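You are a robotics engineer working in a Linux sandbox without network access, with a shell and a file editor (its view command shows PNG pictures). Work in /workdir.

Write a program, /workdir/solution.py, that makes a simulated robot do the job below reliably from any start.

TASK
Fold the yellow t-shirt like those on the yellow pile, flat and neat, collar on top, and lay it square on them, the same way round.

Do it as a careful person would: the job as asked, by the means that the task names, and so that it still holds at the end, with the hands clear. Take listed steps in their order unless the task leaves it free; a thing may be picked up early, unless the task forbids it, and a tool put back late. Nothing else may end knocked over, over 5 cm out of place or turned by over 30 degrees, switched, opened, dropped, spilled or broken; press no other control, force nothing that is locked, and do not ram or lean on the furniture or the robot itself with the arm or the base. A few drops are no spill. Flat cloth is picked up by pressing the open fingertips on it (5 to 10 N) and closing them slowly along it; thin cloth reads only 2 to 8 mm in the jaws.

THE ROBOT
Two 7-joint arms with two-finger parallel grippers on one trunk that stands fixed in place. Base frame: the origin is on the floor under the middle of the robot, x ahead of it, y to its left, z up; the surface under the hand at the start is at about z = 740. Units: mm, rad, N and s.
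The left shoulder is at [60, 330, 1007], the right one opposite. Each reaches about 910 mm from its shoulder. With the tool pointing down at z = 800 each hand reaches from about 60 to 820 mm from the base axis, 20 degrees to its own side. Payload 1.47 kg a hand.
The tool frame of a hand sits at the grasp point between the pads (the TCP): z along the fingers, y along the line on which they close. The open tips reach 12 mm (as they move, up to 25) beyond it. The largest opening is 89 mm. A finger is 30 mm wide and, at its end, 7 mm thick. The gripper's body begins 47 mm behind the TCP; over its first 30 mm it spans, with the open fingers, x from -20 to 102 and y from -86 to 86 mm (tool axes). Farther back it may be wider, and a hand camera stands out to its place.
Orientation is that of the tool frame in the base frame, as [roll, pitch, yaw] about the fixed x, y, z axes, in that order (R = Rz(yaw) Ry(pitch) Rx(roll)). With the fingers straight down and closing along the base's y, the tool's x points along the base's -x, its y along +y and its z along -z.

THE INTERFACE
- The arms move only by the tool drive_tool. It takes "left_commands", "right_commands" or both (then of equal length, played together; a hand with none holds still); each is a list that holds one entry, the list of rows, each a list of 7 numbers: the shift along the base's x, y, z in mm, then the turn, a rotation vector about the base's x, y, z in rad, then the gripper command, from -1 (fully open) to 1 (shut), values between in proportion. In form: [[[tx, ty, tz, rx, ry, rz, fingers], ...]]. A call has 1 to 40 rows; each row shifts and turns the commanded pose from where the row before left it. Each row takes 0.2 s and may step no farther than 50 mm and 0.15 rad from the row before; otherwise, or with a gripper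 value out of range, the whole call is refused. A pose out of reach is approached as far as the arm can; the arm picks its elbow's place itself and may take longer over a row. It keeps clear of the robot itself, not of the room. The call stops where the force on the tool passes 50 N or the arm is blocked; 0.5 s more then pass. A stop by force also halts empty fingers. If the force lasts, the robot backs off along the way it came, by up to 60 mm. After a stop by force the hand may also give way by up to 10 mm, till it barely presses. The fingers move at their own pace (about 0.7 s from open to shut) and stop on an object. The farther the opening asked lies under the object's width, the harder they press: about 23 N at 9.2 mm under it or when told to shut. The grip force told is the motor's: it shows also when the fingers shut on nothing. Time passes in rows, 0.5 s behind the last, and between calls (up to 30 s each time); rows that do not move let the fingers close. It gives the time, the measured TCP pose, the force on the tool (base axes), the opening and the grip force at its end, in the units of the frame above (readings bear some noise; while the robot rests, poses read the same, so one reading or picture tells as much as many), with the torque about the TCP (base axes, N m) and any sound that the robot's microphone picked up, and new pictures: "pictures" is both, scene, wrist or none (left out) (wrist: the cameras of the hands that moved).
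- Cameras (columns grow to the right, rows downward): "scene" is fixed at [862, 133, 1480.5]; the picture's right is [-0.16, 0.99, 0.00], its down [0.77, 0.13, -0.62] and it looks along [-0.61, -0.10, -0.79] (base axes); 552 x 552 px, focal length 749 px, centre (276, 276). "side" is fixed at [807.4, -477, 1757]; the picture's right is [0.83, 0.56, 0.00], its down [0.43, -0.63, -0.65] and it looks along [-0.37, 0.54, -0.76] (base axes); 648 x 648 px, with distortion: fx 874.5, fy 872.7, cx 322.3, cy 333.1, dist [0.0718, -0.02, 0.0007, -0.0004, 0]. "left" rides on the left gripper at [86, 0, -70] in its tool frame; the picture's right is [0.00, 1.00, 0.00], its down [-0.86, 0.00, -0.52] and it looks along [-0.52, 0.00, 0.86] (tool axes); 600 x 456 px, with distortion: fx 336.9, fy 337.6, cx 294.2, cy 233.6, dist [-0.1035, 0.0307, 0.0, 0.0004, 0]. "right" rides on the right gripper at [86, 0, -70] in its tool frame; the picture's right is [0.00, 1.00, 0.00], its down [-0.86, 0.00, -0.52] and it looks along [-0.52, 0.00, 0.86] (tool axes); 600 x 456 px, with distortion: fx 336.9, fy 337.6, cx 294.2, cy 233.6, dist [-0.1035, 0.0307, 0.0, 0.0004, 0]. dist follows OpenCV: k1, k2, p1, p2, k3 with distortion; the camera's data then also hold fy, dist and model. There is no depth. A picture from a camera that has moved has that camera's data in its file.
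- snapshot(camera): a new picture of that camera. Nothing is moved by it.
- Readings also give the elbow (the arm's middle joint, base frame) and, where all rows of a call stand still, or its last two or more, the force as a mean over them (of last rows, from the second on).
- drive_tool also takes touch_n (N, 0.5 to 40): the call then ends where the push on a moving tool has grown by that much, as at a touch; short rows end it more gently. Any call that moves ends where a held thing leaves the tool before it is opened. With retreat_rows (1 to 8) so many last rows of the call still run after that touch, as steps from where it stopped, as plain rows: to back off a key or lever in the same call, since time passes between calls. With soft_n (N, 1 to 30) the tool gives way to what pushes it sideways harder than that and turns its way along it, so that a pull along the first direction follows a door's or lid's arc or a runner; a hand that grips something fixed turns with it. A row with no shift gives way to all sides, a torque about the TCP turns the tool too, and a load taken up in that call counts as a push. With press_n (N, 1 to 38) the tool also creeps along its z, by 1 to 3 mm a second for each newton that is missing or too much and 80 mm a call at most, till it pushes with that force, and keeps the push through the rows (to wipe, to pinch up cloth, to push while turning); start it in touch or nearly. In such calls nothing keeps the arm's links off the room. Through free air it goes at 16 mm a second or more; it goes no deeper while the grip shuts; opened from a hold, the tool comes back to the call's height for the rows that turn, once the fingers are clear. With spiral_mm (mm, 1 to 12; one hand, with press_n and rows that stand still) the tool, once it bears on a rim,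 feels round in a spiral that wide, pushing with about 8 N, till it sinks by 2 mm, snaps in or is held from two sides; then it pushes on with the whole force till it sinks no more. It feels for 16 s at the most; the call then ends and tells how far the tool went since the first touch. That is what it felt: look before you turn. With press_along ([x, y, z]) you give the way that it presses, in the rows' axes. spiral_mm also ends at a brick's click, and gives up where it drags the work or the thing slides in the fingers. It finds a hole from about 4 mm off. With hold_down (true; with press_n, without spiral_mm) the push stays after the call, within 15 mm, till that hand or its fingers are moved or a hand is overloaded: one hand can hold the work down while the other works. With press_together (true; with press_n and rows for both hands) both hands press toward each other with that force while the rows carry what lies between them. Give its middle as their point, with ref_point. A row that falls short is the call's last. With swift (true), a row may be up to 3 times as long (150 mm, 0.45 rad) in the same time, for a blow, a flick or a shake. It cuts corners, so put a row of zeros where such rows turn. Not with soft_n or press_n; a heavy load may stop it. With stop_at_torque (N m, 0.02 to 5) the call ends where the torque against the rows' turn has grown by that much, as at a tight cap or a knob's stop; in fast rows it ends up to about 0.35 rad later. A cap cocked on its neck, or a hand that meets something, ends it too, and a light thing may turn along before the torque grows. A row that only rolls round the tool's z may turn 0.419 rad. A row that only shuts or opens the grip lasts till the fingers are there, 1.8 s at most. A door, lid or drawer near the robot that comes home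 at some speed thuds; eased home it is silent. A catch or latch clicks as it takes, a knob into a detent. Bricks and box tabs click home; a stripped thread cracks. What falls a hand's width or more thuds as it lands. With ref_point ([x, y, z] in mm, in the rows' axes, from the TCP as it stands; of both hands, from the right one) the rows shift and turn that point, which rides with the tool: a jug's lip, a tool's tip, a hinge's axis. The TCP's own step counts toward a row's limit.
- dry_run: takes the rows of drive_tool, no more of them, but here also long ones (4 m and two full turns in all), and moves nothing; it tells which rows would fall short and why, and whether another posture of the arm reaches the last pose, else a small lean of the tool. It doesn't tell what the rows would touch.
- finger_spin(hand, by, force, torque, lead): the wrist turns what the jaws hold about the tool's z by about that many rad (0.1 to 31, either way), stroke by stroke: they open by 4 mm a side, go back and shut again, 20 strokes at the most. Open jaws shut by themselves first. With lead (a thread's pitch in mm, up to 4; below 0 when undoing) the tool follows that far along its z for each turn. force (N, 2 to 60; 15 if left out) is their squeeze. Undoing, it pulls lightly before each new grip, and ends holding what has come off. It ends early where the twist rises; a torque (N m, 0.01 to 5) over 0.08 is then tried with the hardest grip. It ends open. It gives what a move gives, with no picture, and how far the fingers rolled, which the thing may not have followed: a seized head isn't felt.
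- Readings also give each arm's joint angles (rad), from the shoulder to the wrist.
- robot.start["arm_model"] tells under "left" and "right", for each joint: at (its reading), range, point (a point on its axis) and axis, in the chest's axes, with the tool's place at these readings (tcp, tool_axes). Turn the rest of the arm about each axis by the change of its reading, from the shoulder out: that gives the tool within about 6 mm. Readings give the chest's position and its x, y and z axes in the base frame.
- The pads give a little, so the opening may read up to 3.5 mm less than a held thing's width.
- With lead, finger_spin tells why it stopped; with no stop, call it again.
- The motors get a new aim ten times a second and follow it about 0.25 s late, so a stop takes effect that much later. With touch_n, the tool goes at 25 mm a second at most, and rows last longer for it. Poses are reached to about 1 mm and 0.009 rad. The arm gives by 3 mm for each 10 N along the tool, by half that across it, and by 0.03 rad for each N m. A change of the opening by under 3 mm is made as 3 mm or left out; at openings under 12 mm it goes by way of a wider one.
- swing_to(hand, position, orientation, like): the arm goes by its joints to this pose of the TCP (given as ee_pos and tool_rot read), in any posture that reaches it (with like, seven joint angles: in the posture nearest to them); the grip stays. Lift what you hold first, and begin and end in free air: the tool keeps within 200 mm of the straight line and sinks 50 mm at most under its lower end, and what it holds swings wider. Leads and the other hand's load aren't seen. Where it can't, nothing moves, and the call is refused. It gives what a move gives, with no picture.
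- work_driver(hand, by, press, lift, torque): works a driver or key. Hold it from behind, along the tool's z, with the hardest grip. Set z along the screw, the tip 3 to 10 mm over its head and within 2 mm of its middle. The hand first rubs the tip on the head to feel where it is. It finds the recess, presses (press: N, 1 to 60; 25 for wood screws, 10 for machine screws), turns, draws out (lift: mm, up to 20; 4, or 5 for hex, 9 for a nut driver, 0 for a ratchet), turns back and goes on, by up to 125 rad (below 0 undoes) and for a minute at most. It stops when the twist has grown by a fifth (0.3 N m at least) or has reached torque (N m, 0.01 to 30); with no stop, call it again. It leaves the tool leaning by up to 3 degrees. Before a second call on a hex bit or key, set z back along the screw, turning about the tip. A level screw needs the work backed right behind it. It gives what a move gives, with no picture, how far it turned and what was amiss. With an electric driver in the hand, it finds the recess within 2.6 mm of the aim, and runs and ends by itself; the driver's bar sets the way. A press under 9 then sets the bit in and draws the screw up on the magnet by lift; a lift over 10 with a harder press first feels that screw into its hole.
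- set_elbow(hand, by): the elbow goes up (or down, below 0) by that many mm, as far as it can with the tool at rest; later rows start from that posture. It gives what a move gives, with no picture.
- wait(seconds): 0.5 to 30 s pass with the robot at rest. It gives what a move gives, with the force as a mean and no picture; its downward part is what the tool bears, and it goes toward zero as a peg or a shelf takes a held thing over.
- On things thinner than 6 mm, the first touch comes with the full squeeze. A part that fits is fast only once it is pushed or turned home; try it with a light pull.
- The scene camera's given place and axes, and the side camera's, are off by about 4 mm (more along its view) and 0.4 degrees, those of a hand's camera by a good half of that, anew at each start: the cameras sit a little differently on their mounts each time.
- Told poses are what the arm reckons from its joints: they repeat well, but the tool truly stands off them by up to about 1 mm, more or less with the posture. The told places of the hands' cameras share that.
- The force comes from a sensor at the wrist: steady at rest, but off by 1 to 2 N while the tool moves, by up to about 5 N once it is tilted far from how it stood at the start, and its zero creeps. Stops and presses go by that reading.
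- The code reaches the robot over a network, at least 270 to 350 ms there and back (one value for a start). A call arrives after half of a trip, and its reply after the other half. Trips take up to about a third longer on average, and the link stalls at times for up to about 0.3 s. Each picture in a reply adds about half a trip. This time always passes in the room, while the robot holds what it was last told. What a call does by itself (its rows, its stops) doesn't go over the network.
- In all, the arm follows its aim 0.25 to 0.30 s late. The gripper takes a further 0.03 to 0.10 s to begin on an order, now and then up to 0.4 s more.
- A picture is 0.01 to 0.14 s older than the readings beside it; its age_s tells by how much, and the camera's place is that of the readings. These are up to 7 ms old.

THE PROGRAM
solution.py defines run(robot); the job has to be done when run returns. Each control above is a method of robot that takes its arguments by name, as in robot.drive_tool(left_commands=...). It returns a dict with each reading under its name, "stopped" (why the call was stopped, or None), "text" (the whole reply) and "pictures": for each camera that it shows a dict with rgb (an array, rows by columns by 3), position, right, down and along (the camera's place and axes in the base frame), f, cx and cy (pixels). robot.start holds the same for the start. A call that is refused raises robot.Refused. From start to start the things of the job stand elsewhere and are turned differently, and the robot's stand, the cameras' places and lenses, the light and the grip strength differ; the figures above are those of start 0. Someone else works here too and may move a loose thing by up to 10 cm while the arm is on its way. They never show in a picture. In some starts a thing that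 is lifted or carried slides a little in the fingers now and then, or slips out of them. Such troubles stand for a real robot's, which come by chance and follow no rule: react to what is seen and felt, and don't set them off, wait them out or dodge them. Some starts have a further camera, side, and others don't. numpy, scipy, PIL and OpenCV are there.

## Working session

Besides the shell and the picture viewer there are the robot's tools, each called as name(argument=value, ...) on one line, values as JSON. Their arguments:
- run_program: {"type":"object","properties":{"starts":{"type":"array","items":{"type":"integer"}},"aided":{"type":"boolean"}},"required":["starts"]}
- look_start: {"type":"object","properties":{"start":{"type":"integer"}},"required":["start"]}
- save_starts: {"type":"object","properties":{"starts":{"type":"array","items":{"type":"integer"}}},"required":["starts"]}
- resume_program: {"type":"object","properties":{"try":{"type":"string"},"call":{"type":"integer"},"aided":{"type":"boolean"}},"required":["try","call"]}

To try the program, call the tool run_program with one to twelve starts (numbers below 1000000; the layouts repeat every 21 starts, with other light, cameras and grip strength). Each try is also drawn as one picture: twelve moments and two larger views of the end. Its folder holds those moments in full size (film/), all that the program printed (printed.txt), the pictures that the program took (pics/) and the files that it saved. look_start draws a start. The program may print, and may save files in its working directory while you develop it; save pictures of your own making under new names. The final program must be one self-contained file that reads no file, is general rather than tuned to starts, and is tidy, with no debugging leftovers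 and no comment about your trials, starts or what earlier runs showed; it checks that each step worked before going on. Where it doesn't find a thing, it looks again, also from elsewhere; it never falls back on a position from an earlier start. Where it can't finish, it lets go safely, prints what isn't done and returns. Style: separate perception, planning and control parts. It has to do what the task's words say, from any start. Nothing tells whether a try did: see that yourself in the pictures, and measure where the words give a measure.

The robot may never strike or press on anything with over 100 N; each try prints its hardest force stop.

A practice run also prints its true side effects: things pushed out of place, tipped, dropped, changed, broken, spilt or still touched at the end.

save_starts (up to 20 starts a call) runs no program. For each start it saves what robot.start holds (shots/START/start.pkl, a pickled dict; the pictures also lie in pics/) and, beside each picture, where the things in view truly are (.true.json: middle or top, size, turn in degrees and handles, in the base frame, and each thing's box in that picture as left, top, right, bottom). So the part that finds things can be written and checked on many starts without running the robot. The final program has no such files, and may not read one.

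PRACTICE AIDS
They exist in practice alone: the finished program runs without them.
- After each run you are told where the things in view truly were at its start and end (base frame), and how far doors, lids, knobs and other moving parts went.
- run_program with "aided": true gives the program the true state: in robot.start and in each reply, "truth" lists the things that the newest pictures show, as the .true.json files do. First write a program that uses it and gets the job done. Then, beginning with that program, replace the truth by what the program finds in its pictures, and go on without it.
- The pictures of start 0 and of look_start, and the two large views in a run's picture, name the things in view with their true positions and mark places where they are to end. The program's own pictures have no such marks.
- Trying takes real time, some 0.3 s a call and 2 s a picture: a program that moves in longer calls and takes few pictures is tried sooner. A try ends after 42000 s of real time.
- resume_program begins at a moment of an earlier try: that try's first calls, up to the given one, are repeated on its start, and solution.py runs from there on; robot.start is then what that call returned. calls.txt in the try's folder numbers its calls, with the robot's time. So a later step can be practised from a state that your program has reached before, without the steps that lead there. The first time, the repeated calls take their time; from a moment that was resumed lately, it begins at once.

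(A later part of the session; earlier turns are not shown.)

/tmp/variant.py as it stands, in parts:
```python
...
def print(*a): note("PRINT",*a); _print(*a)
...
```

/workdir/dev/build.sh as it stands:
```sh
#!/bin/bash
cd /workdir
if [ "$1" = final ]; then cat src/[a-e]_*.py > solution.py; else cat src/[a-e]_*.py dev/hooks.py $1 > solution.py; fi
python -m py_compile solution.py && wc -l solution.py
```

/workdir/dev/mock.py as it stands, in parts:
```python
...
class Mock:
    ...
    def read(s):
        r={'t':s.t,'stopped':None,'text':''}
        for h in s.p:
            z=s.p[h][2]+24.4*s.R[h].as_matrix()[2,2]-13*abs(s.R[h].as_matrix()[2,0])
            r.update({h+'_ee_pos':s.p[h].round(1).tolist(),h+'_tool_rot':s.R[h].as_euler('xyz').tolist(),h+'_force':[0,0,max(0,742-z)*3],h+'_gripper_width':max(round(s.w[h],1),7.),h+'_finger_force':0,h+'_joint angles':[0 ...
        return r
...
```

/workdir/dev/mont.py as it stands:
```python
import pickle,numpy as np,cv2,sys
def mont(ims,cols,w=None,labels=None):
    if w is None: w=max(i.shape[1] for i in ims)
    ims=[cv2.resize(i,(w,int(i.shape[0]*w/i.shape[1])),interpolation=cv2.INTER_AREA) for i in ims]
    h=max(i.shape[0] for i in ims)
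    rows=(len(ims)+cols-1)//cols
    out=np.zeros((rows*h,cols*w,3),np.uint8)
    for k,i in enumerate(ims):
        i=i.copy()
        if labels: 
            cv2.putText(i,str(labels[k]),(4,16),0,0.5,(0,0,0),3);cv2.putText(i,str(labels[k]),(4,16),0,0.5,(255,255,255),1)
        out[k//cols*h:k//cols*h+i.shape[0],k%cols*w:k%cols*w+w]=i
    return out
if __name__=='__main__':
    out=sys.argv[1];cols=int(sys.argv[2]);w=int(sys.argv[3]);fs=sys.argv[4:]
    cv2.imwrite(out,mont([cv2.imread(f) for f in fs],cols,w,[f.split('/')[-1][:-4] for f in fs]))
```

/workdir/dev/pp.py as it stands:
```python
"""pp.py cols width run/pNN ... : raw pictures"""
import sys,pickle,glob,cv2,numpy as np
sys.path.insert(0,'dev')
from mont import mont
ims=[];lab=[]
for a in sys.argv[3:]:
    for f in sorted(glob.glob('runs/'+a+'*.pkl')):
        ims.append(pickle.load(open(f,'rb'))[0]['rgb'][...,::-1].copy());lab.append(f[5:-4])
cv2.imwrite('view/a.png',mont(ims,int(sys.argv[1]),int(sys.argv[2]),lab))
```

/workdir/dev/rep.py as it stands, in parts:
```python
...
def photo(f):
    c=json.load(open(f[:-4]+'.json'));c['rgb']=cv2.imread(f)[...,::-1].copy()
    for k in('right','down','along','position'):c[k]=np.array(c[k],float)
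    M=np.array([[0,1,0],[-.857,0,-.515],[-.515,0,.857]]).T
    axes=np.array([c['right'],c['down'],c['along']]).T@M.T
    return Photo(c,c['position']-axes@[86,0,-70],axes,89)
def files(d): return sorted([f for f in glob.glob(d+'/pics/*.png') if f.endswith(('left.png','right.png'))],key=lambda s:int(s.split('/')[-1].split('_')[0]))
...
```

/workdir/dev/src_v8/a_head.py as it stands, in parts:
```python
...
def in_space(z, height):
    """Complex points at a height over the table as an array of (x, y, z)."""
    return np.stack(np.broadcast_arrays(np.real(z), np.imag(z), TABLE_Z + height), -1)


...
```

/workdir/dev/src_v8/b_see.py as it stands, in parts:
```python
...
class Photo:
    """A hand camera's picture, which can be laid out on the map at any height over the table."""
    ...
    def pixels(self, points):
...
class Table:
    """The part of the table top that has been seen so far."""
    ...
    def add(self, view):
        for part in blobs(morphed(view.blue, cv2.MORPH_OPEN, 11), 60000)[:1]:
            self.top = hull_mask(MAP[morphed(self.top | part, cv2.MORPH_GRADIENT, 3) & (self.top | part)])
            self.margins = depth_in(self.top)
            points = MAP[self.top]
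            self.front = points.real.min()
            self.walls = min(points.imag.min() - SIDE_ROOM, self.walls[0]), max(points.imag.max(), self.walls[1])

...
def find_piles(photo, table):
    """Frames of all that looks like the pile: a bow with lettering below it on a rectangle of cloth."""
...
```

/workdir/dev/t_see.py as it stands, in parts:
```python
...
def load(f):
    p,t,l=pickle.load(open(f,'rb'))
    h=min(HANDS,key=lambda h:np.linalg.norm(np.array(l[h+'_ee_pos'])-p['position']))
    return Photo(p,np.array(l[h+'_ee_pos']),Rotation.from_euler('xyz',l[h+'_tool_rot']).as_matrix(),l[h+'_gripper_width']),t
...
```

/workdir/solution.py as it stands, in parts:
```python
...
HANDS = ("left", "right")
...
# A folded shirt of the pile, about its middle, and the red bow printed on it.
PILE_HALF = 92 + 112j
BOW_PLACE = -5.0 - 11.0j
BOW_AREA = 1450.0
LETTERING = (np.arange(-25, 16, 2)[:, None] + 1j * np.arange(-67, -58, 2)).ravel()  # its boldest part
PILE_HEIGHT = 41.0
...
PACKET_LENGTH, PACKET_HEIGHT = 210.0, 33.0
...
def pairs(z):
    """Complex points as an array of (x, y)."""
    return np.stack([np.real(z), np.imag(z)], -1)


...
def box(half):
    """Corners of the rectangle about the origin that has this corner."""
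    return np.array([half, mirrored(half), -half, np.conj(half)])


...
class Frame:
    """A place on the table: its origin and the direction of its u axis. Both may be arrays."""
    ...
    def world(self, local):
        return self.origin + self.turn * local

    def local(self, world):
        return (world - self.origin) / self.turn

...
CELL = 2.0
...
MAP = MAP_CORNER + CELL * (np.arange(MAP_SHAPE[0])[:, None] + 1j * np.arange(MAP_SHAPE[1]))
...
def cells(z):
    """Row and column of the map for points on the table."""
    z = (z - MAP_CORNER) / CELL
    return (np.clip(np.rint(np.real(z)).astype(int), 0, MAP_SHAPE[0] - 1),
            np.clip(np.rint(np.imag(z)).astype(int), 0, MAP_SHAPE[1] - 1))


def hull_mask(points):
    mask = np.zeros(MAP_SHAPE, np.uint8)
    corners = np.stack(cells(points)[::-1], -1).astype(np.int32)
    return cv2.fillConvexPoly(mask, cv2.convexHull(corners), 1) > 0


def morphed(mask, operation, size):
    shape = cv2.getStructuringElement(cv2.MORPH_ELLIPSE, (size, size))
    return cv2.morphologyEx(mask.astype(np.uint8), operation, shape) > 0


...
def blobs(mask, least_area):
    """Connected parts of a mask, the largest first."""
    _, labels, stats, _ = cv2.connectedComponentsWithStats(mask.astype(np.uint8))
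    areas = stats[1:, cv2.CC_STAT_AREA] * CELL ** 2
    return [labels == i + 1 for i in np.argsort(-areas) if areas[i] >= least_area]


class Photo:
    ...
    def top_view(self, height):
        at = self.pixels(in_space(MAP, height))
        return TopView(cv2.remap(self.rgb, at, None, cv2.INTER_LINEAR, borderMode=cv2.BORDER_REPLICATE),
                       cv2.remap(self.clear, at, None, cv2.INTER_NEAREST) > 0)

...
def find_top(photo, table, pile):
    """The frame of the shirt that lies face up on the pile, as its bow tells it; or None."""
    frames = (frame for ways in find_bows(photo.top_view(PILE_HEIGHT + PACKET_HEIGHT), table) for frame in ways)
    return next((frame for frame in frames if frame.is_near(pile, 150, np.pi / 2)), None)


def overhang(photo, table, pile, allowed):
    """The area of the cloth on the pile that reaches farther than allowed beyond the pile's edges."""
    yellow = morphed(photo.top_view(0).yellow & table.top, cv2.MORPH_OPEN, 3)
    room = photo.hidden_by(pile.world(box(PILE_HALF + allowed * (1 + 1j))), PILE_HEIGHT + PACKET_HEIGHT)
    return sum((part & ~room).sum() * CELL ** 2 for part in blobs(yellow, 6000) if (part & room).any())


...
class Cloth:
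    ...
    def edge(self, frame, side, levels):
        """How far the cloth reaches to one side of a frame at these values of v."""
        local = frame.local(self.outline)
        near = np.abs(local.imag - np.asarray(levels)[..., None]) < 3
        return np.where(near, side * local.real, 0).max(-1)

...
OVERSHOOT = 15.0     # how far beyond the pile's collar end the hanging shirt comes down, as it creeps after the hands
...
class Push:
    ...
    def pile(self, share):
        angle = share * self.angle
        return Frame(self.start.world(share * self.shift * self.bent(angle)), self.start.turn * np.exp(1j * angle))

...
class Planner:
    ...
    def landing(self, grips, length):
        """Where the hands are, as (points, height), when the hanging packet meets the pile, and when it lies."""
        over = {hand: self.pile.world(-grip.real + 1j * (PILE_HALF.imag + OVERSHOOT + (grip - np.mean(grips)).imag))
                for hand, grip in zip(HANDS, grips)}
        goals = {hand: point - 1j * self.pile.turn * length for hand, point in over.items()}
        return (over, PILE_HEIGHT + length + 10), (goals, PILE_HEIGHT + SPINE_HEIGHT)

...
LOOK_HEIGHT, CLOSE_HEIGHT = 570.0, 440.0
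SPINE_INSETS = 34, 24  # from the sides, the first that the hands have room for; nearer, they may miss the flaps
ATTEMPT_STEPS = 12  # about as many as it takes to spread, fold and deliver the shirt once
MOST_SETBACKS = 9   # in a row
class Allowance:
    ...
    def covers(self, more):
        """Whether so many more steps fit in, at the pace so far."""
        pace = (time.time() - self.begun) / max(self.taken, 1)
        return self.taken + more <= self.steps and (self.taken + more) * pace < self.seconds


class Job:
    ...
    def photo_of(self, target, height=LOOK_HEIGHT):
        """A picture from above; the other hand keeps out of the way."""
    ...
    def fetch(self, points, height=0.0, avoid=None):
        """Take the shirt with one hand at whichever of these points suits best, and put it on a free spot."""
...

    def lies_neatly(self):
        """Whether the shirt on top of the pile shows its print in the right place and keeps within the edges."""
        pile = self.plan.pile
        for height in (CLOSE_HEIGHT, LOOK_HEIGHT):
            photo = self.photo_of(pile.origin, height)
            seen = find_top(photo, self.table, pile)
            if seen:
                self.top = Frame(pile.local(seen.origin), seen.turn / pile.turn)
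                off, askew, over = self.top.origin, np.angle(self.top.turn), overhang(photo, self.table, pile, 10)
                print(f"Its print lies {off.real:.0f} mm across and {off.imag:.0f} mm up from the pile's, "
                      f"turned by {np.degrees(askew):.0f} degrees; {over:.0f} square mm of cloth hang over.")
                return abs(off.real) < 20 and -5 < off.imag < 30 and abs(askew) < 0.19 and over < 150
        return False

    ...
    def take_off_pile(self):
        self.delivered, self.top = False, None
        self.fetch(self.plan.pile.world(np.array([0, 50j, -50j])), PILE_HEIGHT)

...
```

View /workdir/view/a.png

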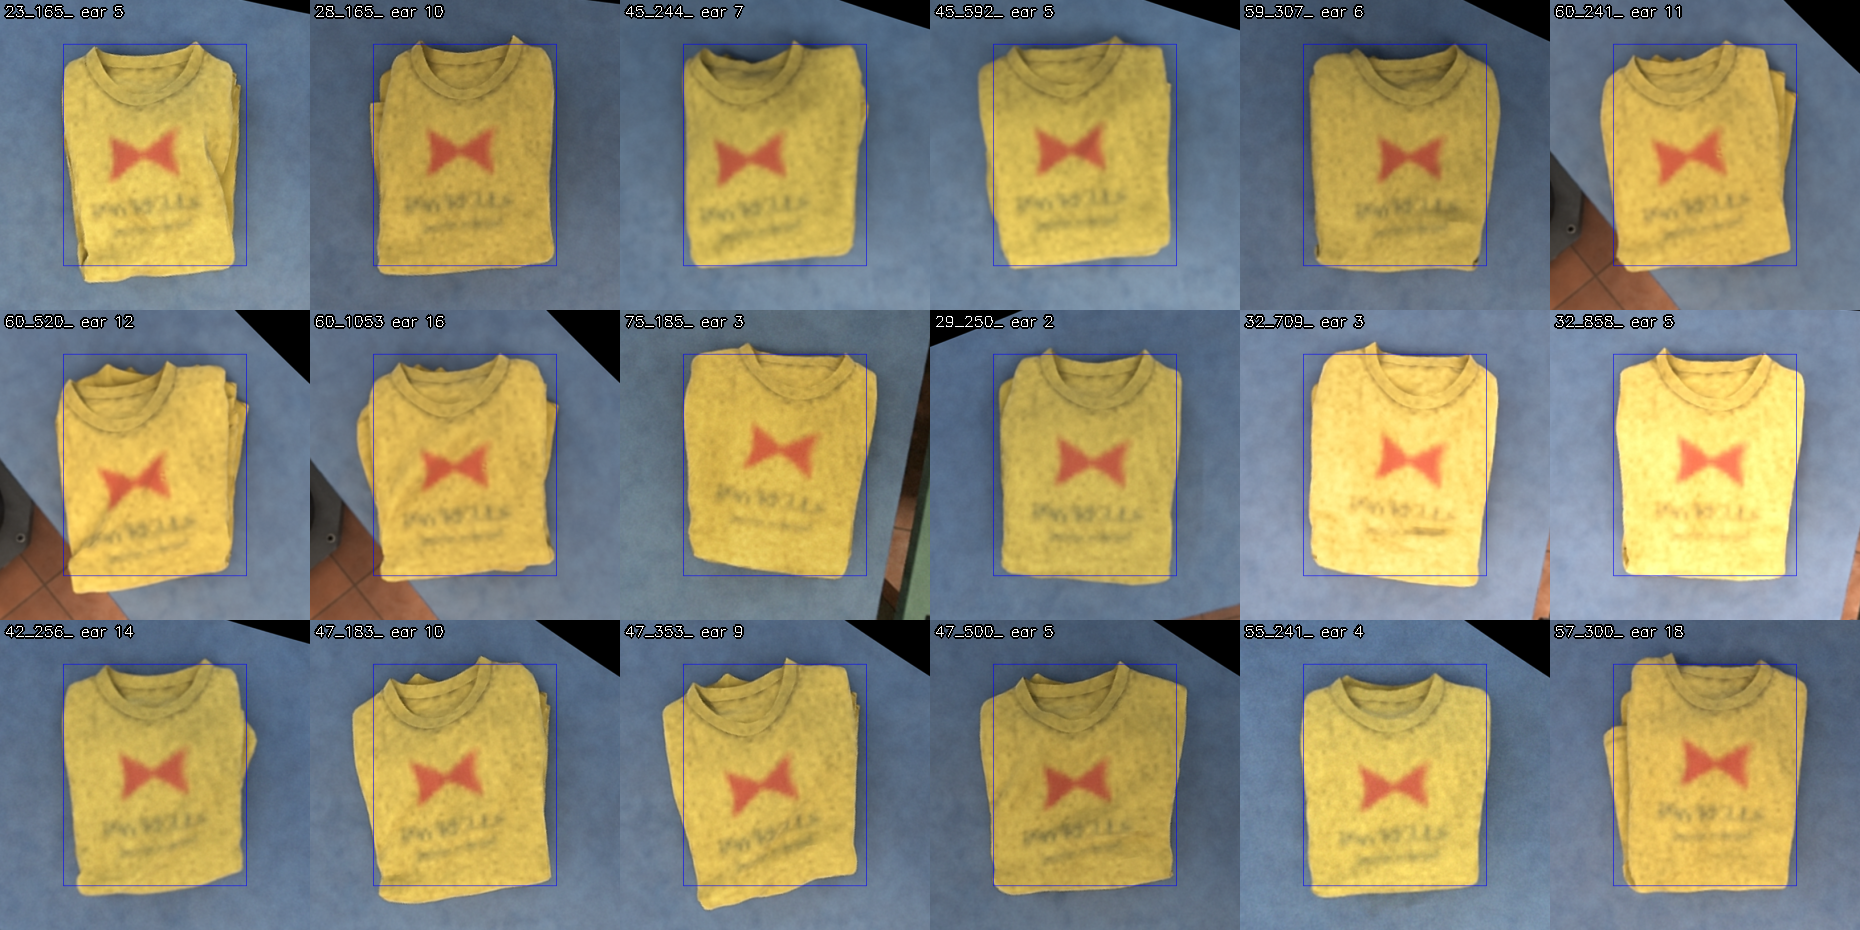

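```bash
cd /workdir && ls src && cp solution.py dev/solution_v8.py && python - <<'E'
import glob
def sub(old,new):
    hits=[f for f in sorted(glob.glob('src/[a-e]_*.py')) if old in open(f).read()]
    assert len(hits)==1,(old,hits)
    s=open(hits[0]).read();assert s.count(old)==1
    open(hits[0],'w').write(s.replace(old,new))
s=open('solution.py').read()
def span(a,b): i=s.index(a);return s[i:s.index(b,i)]
sub(span('def overhang(','\n\n\n'),'''def excesses(photo, table, pile):
    """By how many mm the cloth on the pile reaches over its edges, is larger than it, and sticks out of a side."""
    yellow = photo.top_view(PILE_HEIGHT + PACKET_HEIGHT / 2).yellow & (table.margins > -40)
    covered = morphed(yellow, cv2.MORPH_OPEN, 3) | hull_mask(pile.world(box(PILE_HALF / 2)))
    stack = next(part for part in blobs(covered, 6000) if part[cells(pile.origin)])
    points, half = pairs(pile.local(MAP[stack])), pairs(PILE_HALF)
    near = np.abs(points[:, 1] - np.arange(-90, 81, 10)[:, None]) < CELL
    edges = [np.where(near, side * points[:, 0], 0).max(1) for side in (1, -1)]
    bulge = max(np.max(edge - np.linspace(edge[:2].max(), edge[-2:].max(), len(edge))) for edge in edges)
    return np.max(np.abs(points) - half), np.max(np.ptp(points, axis=0) - 2 * half), bulge''')
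E
bash dev/build.sh final; sed -n 68,72p solution.py; sed -n 797,808p solution.py; sed -n 1,25p dev/hooks.py; grep -n "pkl" dev/hooks.py dev/pp.py dev/top.py
cat > dev/rep3.py <<'E'
import sys,pickle
sys.path.insert(0,'dev')
from rep import *
for r in pickle.load(open(sys.argv[1],'rb')):
    p=photo(r['f']);pile=r['pile'];t=r['top'];o=pile.local(t.origin)
    print(r['f'][14:16],r['f'].split('/')[-1][:4],np.round(o),round(np.degrees(np.angle(t.turn/pile.turn))),np.round(excesses(p,r['table'],pile)))
E
python dev/rep3.py /tmp/rep.pkl
```

```text
a_head.py
b_see.py
c_plan.py
d_ctrl.py
e_job.py
1790 solution.py
def pairs(z):
    """Complex points as an array of (x, y)."""
    return np.stack([np.real(z), np.imag(z)], -1)



class Planner:
    """Chooses how the hands are held and where the shirt goes, given the table and the pile."""

    def __init__(self, table, pile):
        self.table, self.pile = table, pile
        self.tried = []  # sites that have not led on, and are shunned for that

    # ---- quick guesses, for many places at once

    def off_pile(self, points, height=0.0):
        """Distance of points from the pile; below zero inside it."""

# ---------------- development tracing (not part of the final program)
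import pickle, time, traceback, functools
np.set_printoptions(precision=1, suppress=True, linewidth=200)
_t0 = time.time(); _depth = [0]; _n = [0]; _calls = [0]
def _short(v):
    if isinstance(v, (complex, np.complexfloating)): return f"({v.real:.2f},{v.imag:.2f})" if abs(v) < 3 else f"({v.real:.0f},{v.imag:.0f})"
    if isinstance(v, (float, np.floating)): return f"{v:.2f}"
    if isinstance(v, Pose): return f"P[{_short(complex(v.point))} h{v.height:.0f} yaw{np.degrees(np.angle(v.yaw)):.0f} lean{abs(v.lean):.2f}@{np.degrees(np.angle(v.lean)):.0f}]"
    if isinstance(v, Frame) and np.ndim(v.origin) == 0: return f"F[{_short(complex(v.origin))} {np.degrees(np.angle(v.turn)):.0f}]"
    if isinstance(v, dict): return "{" + " ".join(f"{str(k)[:1]}:{_short(x)}" for k, x in v.items()) + "}"
    if isinstance(v, (list, tuple)): return "[" + " ".join(_short(x) for x in v[:8]) + "]"
    if isinstance(v, np.ndarray): return _short(list(v)) if v.size <= 8 and v.ndim == 1 else (_short(v.item()) if v.ndim == 0 else f"arr{v.shape}")
    if isinstance(v, (str, int, bool, type(None), np.integer, np.bool_)): return str(v)
    return type(v).__name__
def note(*a):
    with open("log.txt", "a") as f: f.write("  " * _depth[0] + " ".join(map(_short, a)) + "\n")
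class _Robot:
    def __init__(s, r): s._r = r; s.start = r.start; s.Refused = r.Refused; s.last = r.start
    def __getattr__(s, name):
        def call(**kw):
            _calls[0] += 1
            r = getattr(s._r, name)(**kw)
            if name == "snapshot":
                _n[0] += 1; cam = kw["camera"]
dev/hooks.py:26:                pickle.dump((r["pictures"][cam], r.get("truth"), {k: v for k, v in s.last.items() if k not in ("pictures", "truth")}), open(f"p{_n[0]:02d}_{cam}.pkl", "wb"))
dev/pp.py:7:    for f in sorted(glob.glob('runs/'+a+'*.pkl')):
dev/top.py:8:        f=next(x.split()[2] for x in txt[i:] if 'snap' in x);ph,t=load(f'{d}/{f}.pkl')
dev/top.py:10:        pile=find_piles(load(f'{d}/{g}.pkl')[0],T)[0]
23 165_ (-8+11j) 8 [18. 21.  5.]
28 165_ (-0+15j) 3 [11. 20. 10.]
45 244_ (-22+7j) 9 [3. 5. 6.]
45 592_ (-11+16j) 5 [16. 12.  6.]
59 307_ (19+8j) 4 [16. 11.  7.]
60 241_ (-13+10j) 11 [15. 17. 11.]
60 520_ (-17-5j) 13 [21. 13. 12.]
60 1053 (-5+8j) 5 [19. 22. 16.]
75 185_ (12+24j) -7 [13. 17.  4.]
29 250_ (11+13j) -2 [11. 16.  2.]
32 709_ (22+14j) -8 [13. 25.  4.]
32 858_ (10+14j) -5 [10. 12.  4.]
42 256_ (3+13j) 6 [11. 15. 15.]
47 183_ (-16+8j) 11 [23. 27. 11.]
47 353_ (-12+1j) 17 [25. 29.  8.]
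47 500_ (-5+3j) 8 [15. 27.  4.]
55 241_ (3-1j) 4 [13. 10.  5.]
57 300_ (15+21j) -3 [12. 23. 17.]
```

```bash
cd /workdir && python - <<'E'
import glob
def sub(old,new):
    hits=[f for f in sorted(glob.glob('src/[a-e]_*.py')) if old in open(f).read()]
    assert len(hits)==1,(old,hits)
    s=open(hits[0]).read();assert s.count(old)==1
    open(hits[0],'w').write(s.replace(old,new))
s=open('solution.py').read()
def span(a,b): i=s.index(a);return s[i:s.index(b,i)]
sub("PILE_HALF = 92 + 112j\n","PILE_HALF = 92 + 112j\nPILE_SIZE = 189 + 229j  # over all, with the collar's tips\n")
sub("points, half = pairs(pile.local(MAP[stack])), pairs(PILE_HALF)","points, size = pairs(pile.local(MAP[stack])), pairs(PILE_SIZE)")
sub("return np.max(np.abs(points) - half), np.max(np.ptp(points, axis=0) - 2 * half), bulge","return np.max(np.abs(points) - size / 2), np.max(np.ptp(points, axis=0) - size), bulge")
sub("        self.tried = []  # sites that have not led on, and are shunned for that\n",
    "        self.tried = []   # sites that have not led on, and are shunned for that\n"
    "        self.twist = 0.0  # by how many rad the folded shirt is aimed off the pile's line, about its spine\n")
sub(span("        over = {hand: self.pile.world(-grip.real","        return (over, PILE_HEIGHT"),
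'''        spine = Frame(self.pile.world(1j * (PILE_HALF.imag + OVERSHOOT - length)), self.pile.turn * np.exp(1j * self.twist))
        goals = {hand: spine.world(-grip.real + 1j * (grip - np.mean(grips)).imag) for hand, grip in zip(HANDS, grips)}
        over = {hand: point + 1j * spine.turn * length for hand, point in goals.items()}
''')
sub(span("    def lies_neatly(self):","        self.fetch(self.plan.pile.world(np.array([0, 50j"),
'''    def flaw(self):
        """The worst fault of the shirt on top of the pile, as a share of what is allowed."""
        pile = self.plan.pile
        for height in (CLOSE_HEIGHT, LOOK_HEIGHT):
            photo = self.photo_of(pile.origin, height)
            seen = find_top(photo, self.table, pile)
            if seen:
                self.top = Frame(pile.local(seen.origin), seen.turn / pile.turn)
                off, askew = self.top.origin - PRINT_PLACE, np.angle(self.top.turn)
                over, larger, bulge = excesses(photo, self.table, pile)
                print(f"Its print is off by {off.real:.0f} mm across, {off.imag:.0f} mm along and {np.degrees(askew):.0f} "
                      f"degrees. It hangs over by {over:.0f} mm, is larger by {larger:.0f} and sticks out by {bulge:.0f}.")
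                return max(abs(off.real) / 20, abs(off.imag) / 18, abs(askew) / 0.19, over / 18, larger / 25, bulge / 15)
        return np.inf

    def inspect(self):
        """Give True if the shirt is to stay on the pile; take it off if it is not neat and can be folded anew.

        While several more attempts fit in, one that only just passes is not kept either.
        """
        flaw = self.flaw()
        self.neat = flaw < 1
        if flaw < 0.9 or not self.allowance.covers((3 if self.neat else 1) * ATTEMPT_STEPS):
            return True
        self.take_off_pile()
        return False

    def take_off_pile(self):
        if self.top:  # the same hands are apt to lay it down turned the same way again
            self.plan.twist = -0.3 * np.clip(np.angle(self.top.turn) - self.plan.twist, -0.3, 0.3)
        self.delivered, self.top, self.neat = False, None, False
''')
sub("ATTEMPT_STEPS = 12 ","PRINT_PLACE = 12.5j    # where the print of a well laid shirt lies, from that of the pile\nATTEMPT_STEPS = 12 ")
E
bash dev/build.sh final; diff dev/solution_v8.py solution.py; grep -n "lies_neatly\|overhang" solution.py dev/hooks.py dev/mock*.py dev/v0.py; cat dev/mock.py | head -70; cat dev/v0.py; awk '{ if (length>m) m=length } END {print m}' solution.py dev/solution_v8.py
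```

```text
1800 solution.py
28a29
> PILE_SIZE = 189 + 229j  # over all, with the collar's tips
327,331c328,337
< def overhang(photo, table, pile, allowed):
<     """The area of the cloth on the pile that reaches farther than allowed beyond the pile's edges."""
<     yellow = morphed(photo.top_view(0).yellow & table.top, cv2.MORPH_OPEN, 3)
<     room = photo.hidden_by(pile.world(box(PILE_HALF + allowed * (1 + 1j))), PILE_HEIGHT + PACKET_HEIGHT)
<     return sum((part & ~room).sum() * CELL ** 2 for part in blobs(yellow, 6000) if (part & room).any())
---
> def excesses(photo, table, pile):
>     """By how many mm the cloth on the pile reaches over its edges, is larger than it, and sticks out of a side."""
>     yellow = photo.top_view(PILE_HEIGHT + PACKET_HEIGHT / 2).yellow & (table.margins > -40)
>     covered = morphed(yellow, cv2.MORPH_OPEN, 3) | hull_mask(pile.world(box(PILE_HALF / 2)))
>     stack = next(part for part in blobs(covered, 6000) if part[cells(pile.origin)])
>     points, size = pairs(pile.local(MAP[stack])), pairs(PILE_SIZE)
>     near = np.abs(points[:, 1] - np.arange(-90, 81, 10)[:, None]) < CELL
>     edges = [np.where(near, side * points[:, 0], 0).max(1) for side in (1, -1)]
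>     bulge = max(np.max(edge - np.linspace(edge[:2].max(), edge[-2:].max(), len(edge))) for edge in edges)
>     return np.max(np.abs(points) - size / 2), np.max(np.ptp(points, axis=0) - size), bulge
798c804,805
<         self.tried = []  # sites that have not led on, and are shunned for that
---
>         self.tried = []   # sites that have not led on, and are shunned for that
>         self.twist = 0.0  # by how many rad the folded shirt is aimed off the pile's line, about its spine
1030,1032c1037,1039
<         over = {hand: self.pile.world(-grip.real + 1j * (PILE_HALF.imag + OVERSHOOT + (grip - np.mean(grips)).imag))
<                 for hand, grip in zip(HANDS, grips)}
<         goals = {hand: point - 1j * self.pile.turn * length for hand, point in over.items()}
---
>         spine = Frame(self.pile.world(1j * (PILE_HALF.imag + OVERSHOOT - length)), self.pile.turn * np.exp(1j * self.twist))
>         goals = {hand: spine.world(-grip.real + 1j * (grip - np.mean(grips)).imag) for hand, grip in zip(HANDS, grips)}
>         over = {hand: point + 1j * spine.turn * length for hand, point in goals.items()}
1352a1360
> PRINT_PLACE = 12.5j    # where the print of a well laid shirt lies, from that of the pile
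1698,1699c1706,1707
<     def lies_neatly(self):
<         """Whether the shirt on top of the pile shows its print in the right place and keeps within the edges."""
---
>     def flaw(self):
>         """The worst fault of the shirt on top of the pile, as a share of what is allowed."""
1706,1710c1714,1719
<                 off, askew, over = self.top.origin, np.angle(self.top.turn), overhang(photo, self.table, pile, 10)
<                 print(f"Its print lies {off.real:.0f} mm across and {off.imag:.0f} mm up from the pile's, "
<                       f"turned by {np.degrees(askew):.0f} degrees; {over:.0f} square mm of cloth hang over.")
<                 return abs(off.real) < 20 and -5 < off.imag < 30 and abs(askew) < 0.19 and over < 150
<         return False
---
>                 off, askew = self.top.origin - PRINT_PLACE, np.angle(self.top.turn)
>                 over, larger, bulge = excesses(photo, self.table, pile)
>                 print(f"Its print is off by {off.real:.0f} mm across, {off.imag:.0f} mm along and {np.degrees(askew):.0f} "
>                       f"degrees. It hangs over by {over:.0f} mm, is larger by {larger:.0f} and sticks out by {bulge:.0f}.")
>                 return max(abs(off.real) / 20, abs(off.imag) / 18, abs(askew) / 0.19, over / 18, larger / 25, bulge / 15)
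>         return np.inf
1713,1715c1722,1728
<         """Give True if the shirt is to stay on the pile; take it off if it is not neat and can be folded anew."""
<         self.neat = self.lies_neatly()
<         if self.neat or not self.allowance.covers(ATTEMPT_STEPS):
---
>         """Give True if the shirt is to stay on the pile; take it off if it is not neat and can be folded anew.
> 
>         While several more attempts fit in, one that only just passes is not kept either.
>         """
>         flaw = self.flaw()
>         self.neat = flaw < 1
>         if flaw < 0.9 or not self.allowance.covers((3 if self.neat else 1) * ATTEMPT_STEPS):
1721c1734,1736
<         self.delivered, self.top = False, None
---
>         if self.top:  # the same hands are apt to lay it down turned the same way again
>             self.plan.twist = -0.3 * np.clip(np.angle(self.top.turn) - self.plan.twist, -0.3, 0.3)
>         self.delivered, self.top, self.neat = False, None, False
"""Kinematic stand-in for the robot: catches coding errors and tries the planner. The cloth is a picture that a script replaces."""
import sys,pickle,os,numpy as np,cv2
from scipy.spatial.transform import Rotation as Rot
LAY={0:(370,549,94,739,-244,-61,-626),1:(270,412,-12,474,-332,-69,-760),2:(270,519,5,520,-234,-65,-636),3:(420,612,36,668,-254,-64,-686),4:(416,685,267,666,-83,-121,-376),5:(320,529,17,649,-370,-73,-690),6:(318,506,222,587,-122,-121,-432),7:(270,425,92,571,-250,-73,-640),8:(315,528,194,523,-263,-105,-540),9:(370,514,199,553,-150,-75,-400),10:(268,499,291,518,-25,-88,-378),11:(275,523,223,532,-122,-69,-420),12:(366,516,330,594,60,-78,-378),13:(220,393,39,519,-392,-64,-674),14:(270,454,303,582,-54,-115,-380),15:(220,413,165,578,-73,-56,-474),16:(215,391,120,521,-201,-95,-600),17:(222,389,-152,585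,-488,-118,-882),18:(416,619,-165,660,-584,-120,-878),19:(422,660,253,668,37,-114,-378)}
class Refused(Exception): pass
class Mock:
    Refused=Refused
    def __init__(s,k,g):
        s.g=g;s.L=LAY[k];s.start=pickle.load(open(f'/workdir/shots/{k}/start.pkl','rb'));s.start.pop('truth',None)
        s.p={h:np.array(s.start[h+'_ee_pos']) for h in('left','right')};s.R={h:Rot.from_euler('xyz',s.start[h+'_tool_rot']) for h in s.p};s.w={h:88.7 for h in s.p};s.t=0
        s.pile=g['Frame'](s.L[3]+1j*s.L[4],np.exp(1j*np.radians(s.L[5])))
        s.poly=s.L[1]+1j*s.L[2]+np.exp(-1j*.9)*np.array([141,100*np.exp(.5j),75j,138*np.exp(2.63j),85*np.exp(3.3j),112*np.exp(-2.8j),112*np.exp(-2.6j),108*np.exp(-2.3j),106*np.exp(-1.4j),90*np.exp(-1j),113*np.exp(-.62j),100*np.exp(-.4j),140*np.exp(-.15j)])
        s.bow=None;s.packet=None
    def read(s):
        r={'t':s.t,'stopped':None,'text':''}
        for h in s.p:
            z=s.p[h][2]+24.4*s.R[h].as_matrix()[2,2]-13*abs(s.R[h].as_matrix()[2,0])
            r.update({h+'_ee_pos':s.p[h].round(1).tolist(),h+'_tool_rot':s.R[h].as_euler('xyz').tolist(),h+'_force':[0,0,max(0,742-z)*3],h+'_gripper_width':max(round(s.w[h],1),7.),h+'_finger_force':0,h+'_joint angles':[0]*7,h+'_elbow':[60,330 if h=='left' else -330,1300]})
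        return r
    def swing_to(s,hand,position,orientation,like=None): s.p[hand]=np.array(position);s.R[hand]=Rot.from_euler('xyz',orientation);s.t+=3;return s.read()
    def wait(s,seconds): s.t+=seconds;return s.read()
    def drive_tool(s,**k):
        n=set()
        if k.get('touch_n')==2.4:
            m=(s.p['left']+s.p['right'])/2;s.p['left']=m+[0,202,0];s.p['right']=m-[0,202,0];return dict(s.read(),stopped='touch')
        for h in s.p:
            for r in k.get(h+'_commands',[[]])[0]:
                assert np.linalg.norm(r[:3])<=50 and np.linalg.norm(r[3:6])<=.15 and abs(r[6])<=1,r
                s.p[h]=s.p[h]+r[:3];s.R[h]=Rot.from_rotvec(r[3:6])*s.R[h];s.w[h]=(1-r[6])*44.5
            if h+'_commands' in k: n.add(len(k[h+'_commands'][0]))
        assert len(n)==1 and 1<=max(n)<=40
        s.t+=.2*max(n)+.8;return s.read()
    def snapshot(s,camera):
        if camera=='scene': return {'pictures':{camera:{}}}
        R=s.R[camera].as_matrix();pic=dict(position=s.p[camera]+R@[86,0,-70],right=R@[0,1,0],down=R@[-.856,0,-.517],along=R@[-.517,0,.856],f=337.,cx=300.,cy=228.)
        def px(z,h):
            d=np.stack([z.real,z.imag,0*z.real+740+h],-1)-pic['position'];zz=np.maximum(d@pic['along'],20)
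            return np.stack([d@pic['right']/zz*337+300,d@pic['down']/zz*337+228],-1).round().astype(np.int32)
        im=np.zeros((456,600,3),np.uint8);u,v=np.meshgrid((np.arange(600)-300)/337,(np.arange(456)-228)/337)
        r=u[...,None]*pic['right']+v[...,None]*pic['down']+pic['along'];P=pic['position']+r*((740-pic['position'][2])/np.minimum(r[...,2:],-1e-3))
        im[:]=(200,120,80);im[(P[...,0]>s.L[0])&(P[...,0]<s.L[0]+860)&(P[...,1]>s.L[6])&(P[...,1]<s.L[6]+1380)]=(100,130,170)
        Y=(220,185,80);bow=np.array([0+3j,34+24j,34-24j,-3j,-34-24j,-34+24j])*.88+0j
        def folded(F,h):
            cv2.fillPoly(im,[px(F.world(s.g['box'](89+108j)),h)],Y);cv2.fillPoly(im,[px(F.world(bow-5-11j),h)],(220,100,70));cv2.fillPoly(im,[px(F.world(s.g['box'](45+5j)-65j),h)],(150,140,90))
        cv2.fillPoly(im,[px(s.pile.world(s.g['box'](89+108j)),0)],Y);folded(s.pile,41)
        if s.packet is not None: folded(s.packet,60)
        elif s.poly is not None: cv2.fillPoly(im,[px(s.poly,4)],Y)
        if s.bow is not None: cv2.fillPoly(im,[px(s.bow.world(bow-117j),4)],(220,100,70))
        pic['rgb']=im;return {'pictures':{camera:pic},'stopped':None,'text':''}
if __name__=='__main__':
    src=open('/workdir/solution.py').read();script=open('/workdir/dev/mock_script.py').read()
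    for k in map(int,sys.argv[1:]):
        os.makedirs(f'/tmp/mock/{k}',exist_ok=True);os.chdir(f'/tmp/mock/{k}');os.system('rm -f *')
        g={'__name__':'__main__'};exec(compile(src,'solution.py','exec'),g);m=Mock(k,g);g['M']=m;exec(script,g);import time;t0=time.time();g['run'](m);print(k,'cpu',round(time.time()-t0),'t',round(m.t),open('log.txt').read().count('!!'),'setbacks')
_print=print
def print(*a): note("PRINT",*a)
_A=Allowance.__init__
def _init(s,steps,seconds): _A(s,min(steps,16),seconds)
Allowance.__init__=_init
125
```

```bash
cd /workdir && cat > dev/rep4.py <<'E'
import sys,pickle
sys.path.insert(0,'dev')
from rep import *
def pk(f):
    c=dict(pickle.load(open(f,'rb'))[0])
    for k in('right','down','along','position'):c[k]=np.array(c[k],float)
    M=np.array([[0,1,0],[-.857,0,-.515],[-.515,0,.857]]).T
    axes=np.array([c['right'],c['down'],c['along']]).T@M.T
    return Photo(c,c['position']-axes@[86,0,-70],axes,89)
def one(d):
    fs=sorted(glob.glob(d+'/p*.pkl'),key=lambda s:int(s.split('/')[-1][1:].split('_')[0]));ld=pk
    if not fs: fs=files(d)[2:];ld=photo
    if len(fs)<8: return
    T=Table();o=[]
    for i,f in enumerate(fs[:8]+fs[8:][-9:]):
        p=ld(f);z=p.eye[2]-740
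        if z>430 and (i<8): T.add(p.top_view(0))
        if abs(z-440)<4:
            T.add(p.top_view(0))
            for pile in find_piles(p,T)[:1]: o.append(tuple(int(round(x)) for x in excesses(p,T,pile)))
    return d[5:],o
if __name__=='__main__':
    from multiprocessing import Pool
    for r in Pool(2).map(one,sorted(glob.glob('runs/01[689]_*')+glob.glob('runs/02[02489]_*')),1):
        if r: print(*r)
E
time python dev/rep4.py
```

```text
016_start1 [(-7, -16, 3), (-7, -15, 2), (-7, -15, 2), (17, 25, 15)]
016_start10 [(-7, -16, 4), (-8, -18, 3), (-9, -18, 2), (-9, -19, 2), (-9, -18, 2), (-8, -18, 2)]
016_start13 [(-7, -15, 3), (-7, -15, 3), (-6, -15, 2), (-7, -15, 3)]
016_start14 [(-7, -16, 3), (-9, -20, 3), (-9, -20, 2), (-10, -20, 1), (231, 222, 3), (230, 220, 2)]
016_start17 [(-5, -12, 2), (196, 203, 141), (5, -1, 13), (20, 15, 6), (20, 16, 6), (19, 16, 5)]
016_start18 [(-7, -14, 2), (-6, -14, 2), (5, -3, 16), (5, -3, 17), (-8, -18, 2)]
016_start19 [(193, 184, 30), (264, 254, 43), (257, 247, 2), (254, 244, 2), (275, 264, 2), (266, 255, 2)]
016_start3 [(-5, -13, 2), (-6, -13, 2), (-6, -13, 2), (-6, -13, 2)]
016_start5 [(-6, -15, 3), (-7, -16, 2), (-7, -16, 2), (-7, -18, 2)]
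016_start6 [(-7, -15, 3), (-7, -17, 3), (-9, -18, 2), (-8, -18, 3)]
016_start7 [(-6, -14, 2), (-6, -13, 2), (-5, -13, 2), (25, 36, 21)]
016_start9 [(-6, -14, 3), (-6, -14, 3), (-6, -14, 2), (-6, -14, 3)]
018_start1 [(-7, -16, 3), (-7, -16, 2), (-7, -15, 2), (-7, -16, 2)]
018_start13 [(-7, -15, 3), (-7, -15, 3), (-7, -15, 3), (-7, -15, 3)]
018_start16 [(-6, -14, 4), (-6, -14, 2), (-6, -14, 2), (16, -4, 14)]
018_start2 [(-6, -13, 2), (-6, -13, 2), (-5, -13, 2), (-6, -13, 2)]
018_start7 [(-6, -13, 2), (-5, -13, 2), (-5, -14, 3), (23, 3, 14)]
018_start8 [(-6, -13, 2), (-5, -13, 2), (-5, -13, 2), (-6, -13, 2)]
019_start0 [(-6, -15, 2), (-7, -15, 3), (-7, -16, 2), (-5, -16, 1), (-6, -18, 2)]
019_start18 [(-7, -14, 2), (-6, -14, 2), (0, -7, 11), (-8, -18, 2)]
019_start19 [(193, 183, 31), (264, 253, 35)]
019_start3 [(-6, -13, 2), (-6, -13, 2), (-6, -13, 3), (-5, -14, 3)]
019_start4 [(-5, -13, 2), (-6, -18, 2), (-7, -18, 2), (189, 177, 41), (-8, -18, 2), (-7, -16, 2)]
019_start9 [(-6, -14, 2), (-8, -18, 3), (-7, -17, 2), (-8, -17, 2), (-8, -18, 2)]
020_start21 [(-6, -17, 5), (-7, -17, 4), (22, 23, 6), (23, 23, 7), (18, 20, 7)]
020_start24 [(-6, -14, 3), (-7, -14, 3), (10, 0, 9), (10, 0, 9), (11, 1, 8)]
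020_start26 [(-7, -15, 2), (-8, -16, 2), (24, 5, 10), (24, 5, 9), (24, 7, 9)]
020_start31 [(-6, -14, 2), (-5, -16, 2), (10, 0, 7), (10, 0, 7), (9, 1, 5)]
020_start33 [(-8, -15, 2), (-6, -15, 2), (268, 259, 49), (273, 264, 13), (272, 263, 77), (271, 262, 16)]
020_start39 [(-6, -12, 3), (-5, -12, 3), (1, -6, 11), (0, -6, 10), (-6, -15, 2)]
022_start25 [(-5, -13, 2), (-6, -16, 3), (24, 10, 12), (24, 10, 12), (24, 10, 9)]
022_start34 [(-7, -16, 3), (-6, -15, 3), (-7, -15, 3), (22, 14, 4)]
022_start35 [(-6, -13, 2), (-6, -16, 2), (-7, -16, 3), (19, 10, 8), (19, 10, 8), (18, 9, 7)]
022_start36 [(-5, -13, 2), (-8, -16, 2), (-8, -16, 3), (23, 19, 6), (26, 18, 6), (24, 18, 5)]
022_start40 [(196, 188, 32), (201, 191, 150), (80, 66, 18), (82, 68, 16), (15, 5, 16)]
022_start54 [(-5, -14, 3), (-8, -18, 3), (-9, -17, 2), (-8, -18, 3), (-9, -18, 3), (-9, -18, 2), (-7, -18, 2)]
028_start23 [(-6, -14, 3), (-6, -14, 2), (-7, -14, 2), (23, 13, 11)]
028_start28 [(-7, -14, 3), (-7, -14, 3), (-6, -13, 2), (21, 10, 11)]
028_start45 [(-6, -13, 3), (-6, -14, 2), (-6, -14, 2), (12, 7, 6)]
028_start59 [(-7, -14, 2), (5, -2, 15), (4, -3, 14), (13, 5, 9), (13, 6, 9), (14, 7, 8)]
028_start60 [(-6, -13, 2), (-5, -13, 3), (1, -6, 12), (11, 19, 16), (11, 19, 16), (8, 9, 16)]
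028_start75 [(-7, -16, 3), (-7, -18, 3), (-8, -18, 2), (22, 7, 11), (22, 7, 10), (21, 7, 10)]
029_start29 [(-6, -12, 2), (-6, -12, 1), (-6, -12, 2), (19, 10, 8)]
029_start32 [(-6, -16, 4), (-9, -19, 3), (17, 5, 6), (17, 4, 6), (18, 9, 6)]
029_start42 [(-4, -13, 3), (-5, -14, 2), (-7, -16, 3), (18, 7, 18), (18, 6, 18), (22, 10, 19)]
029_start47 [(-6, -14, 2), (-6, -14, 1), (-7, -15, 2), (25, 32, 5), (25, 33, 5), (25, 34, 7)]
029_start55 [(-8, -15, 2), (-8, -16, 2), (-8, -16, 2), (5, 7, 4)]
029_start57 [(-8, -15, 2), (-8, -18, 2), (-9, -19, 2), (-9, -19, 3), (33, 16, 23), (32, 16, 23)]
real	0m21.197s
user	0m33.438s
sys	0m7.525s
```

```bash
cd /workdir && cat > dev/rep5.py <<'E'
import sys
sys.path.insert(0,'dev')
from rep4 import *
from mont import mont
ims=[];lab=[]
for d in ['runs/'+x for x in sys.argv[1:]]:
    fs=sorted(glob.glob(d+'/p*.pkl'),key=lambda s:int(s.split('/')[-1][1:].split('_')[0]));ld=pk
    if not fs: fs=files(d)[2:];ld=photo
    T=Table()
    for i,f in enumerate(fs[:8]+fs[8:][-9:]):
        p=ld(f);z=p.eye[2]-740
        if z>430 and (i<8): T.add(p.top_view(0))
        if abs(z-440)<4:
            T.add(p.top_view(0))
            ps=find_piles(p,T)
            if ps:
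                e=excesses(p,T,ps[0])
                if e[2]>9 and e[0]<8:
                    v=p.top_view(57.5);u=np.arange(-160,160,.7);W=ps[0].world(u[None]-1j*u[:,None])
                    im=cv2.remap(p.rgb,p.pixels(in_space(W,57.5)),None,1)[...,::-1].astype('u1').copy()
                    m=morphed(v.yellow&(T.margins>-40),cv2.MORPH_OPEN,3)[cells(W)].astype('u1')
                    cv2.drawContours(im,cv2.findContours(m,cv2.RETR_EXTERNAL,1)[0],-1,(255,0,255),1)
                    ims.append(im);lab.append(d[5:]+' %.0f'%e[2]);break
cv2.imwrite('view/a.png',mont(ims,3,457,lab))
E
python dev/rep5.py 016_start17 016_start18 019_start18 020_start39 028_start59 028_start60
```

```text
(no output)
```

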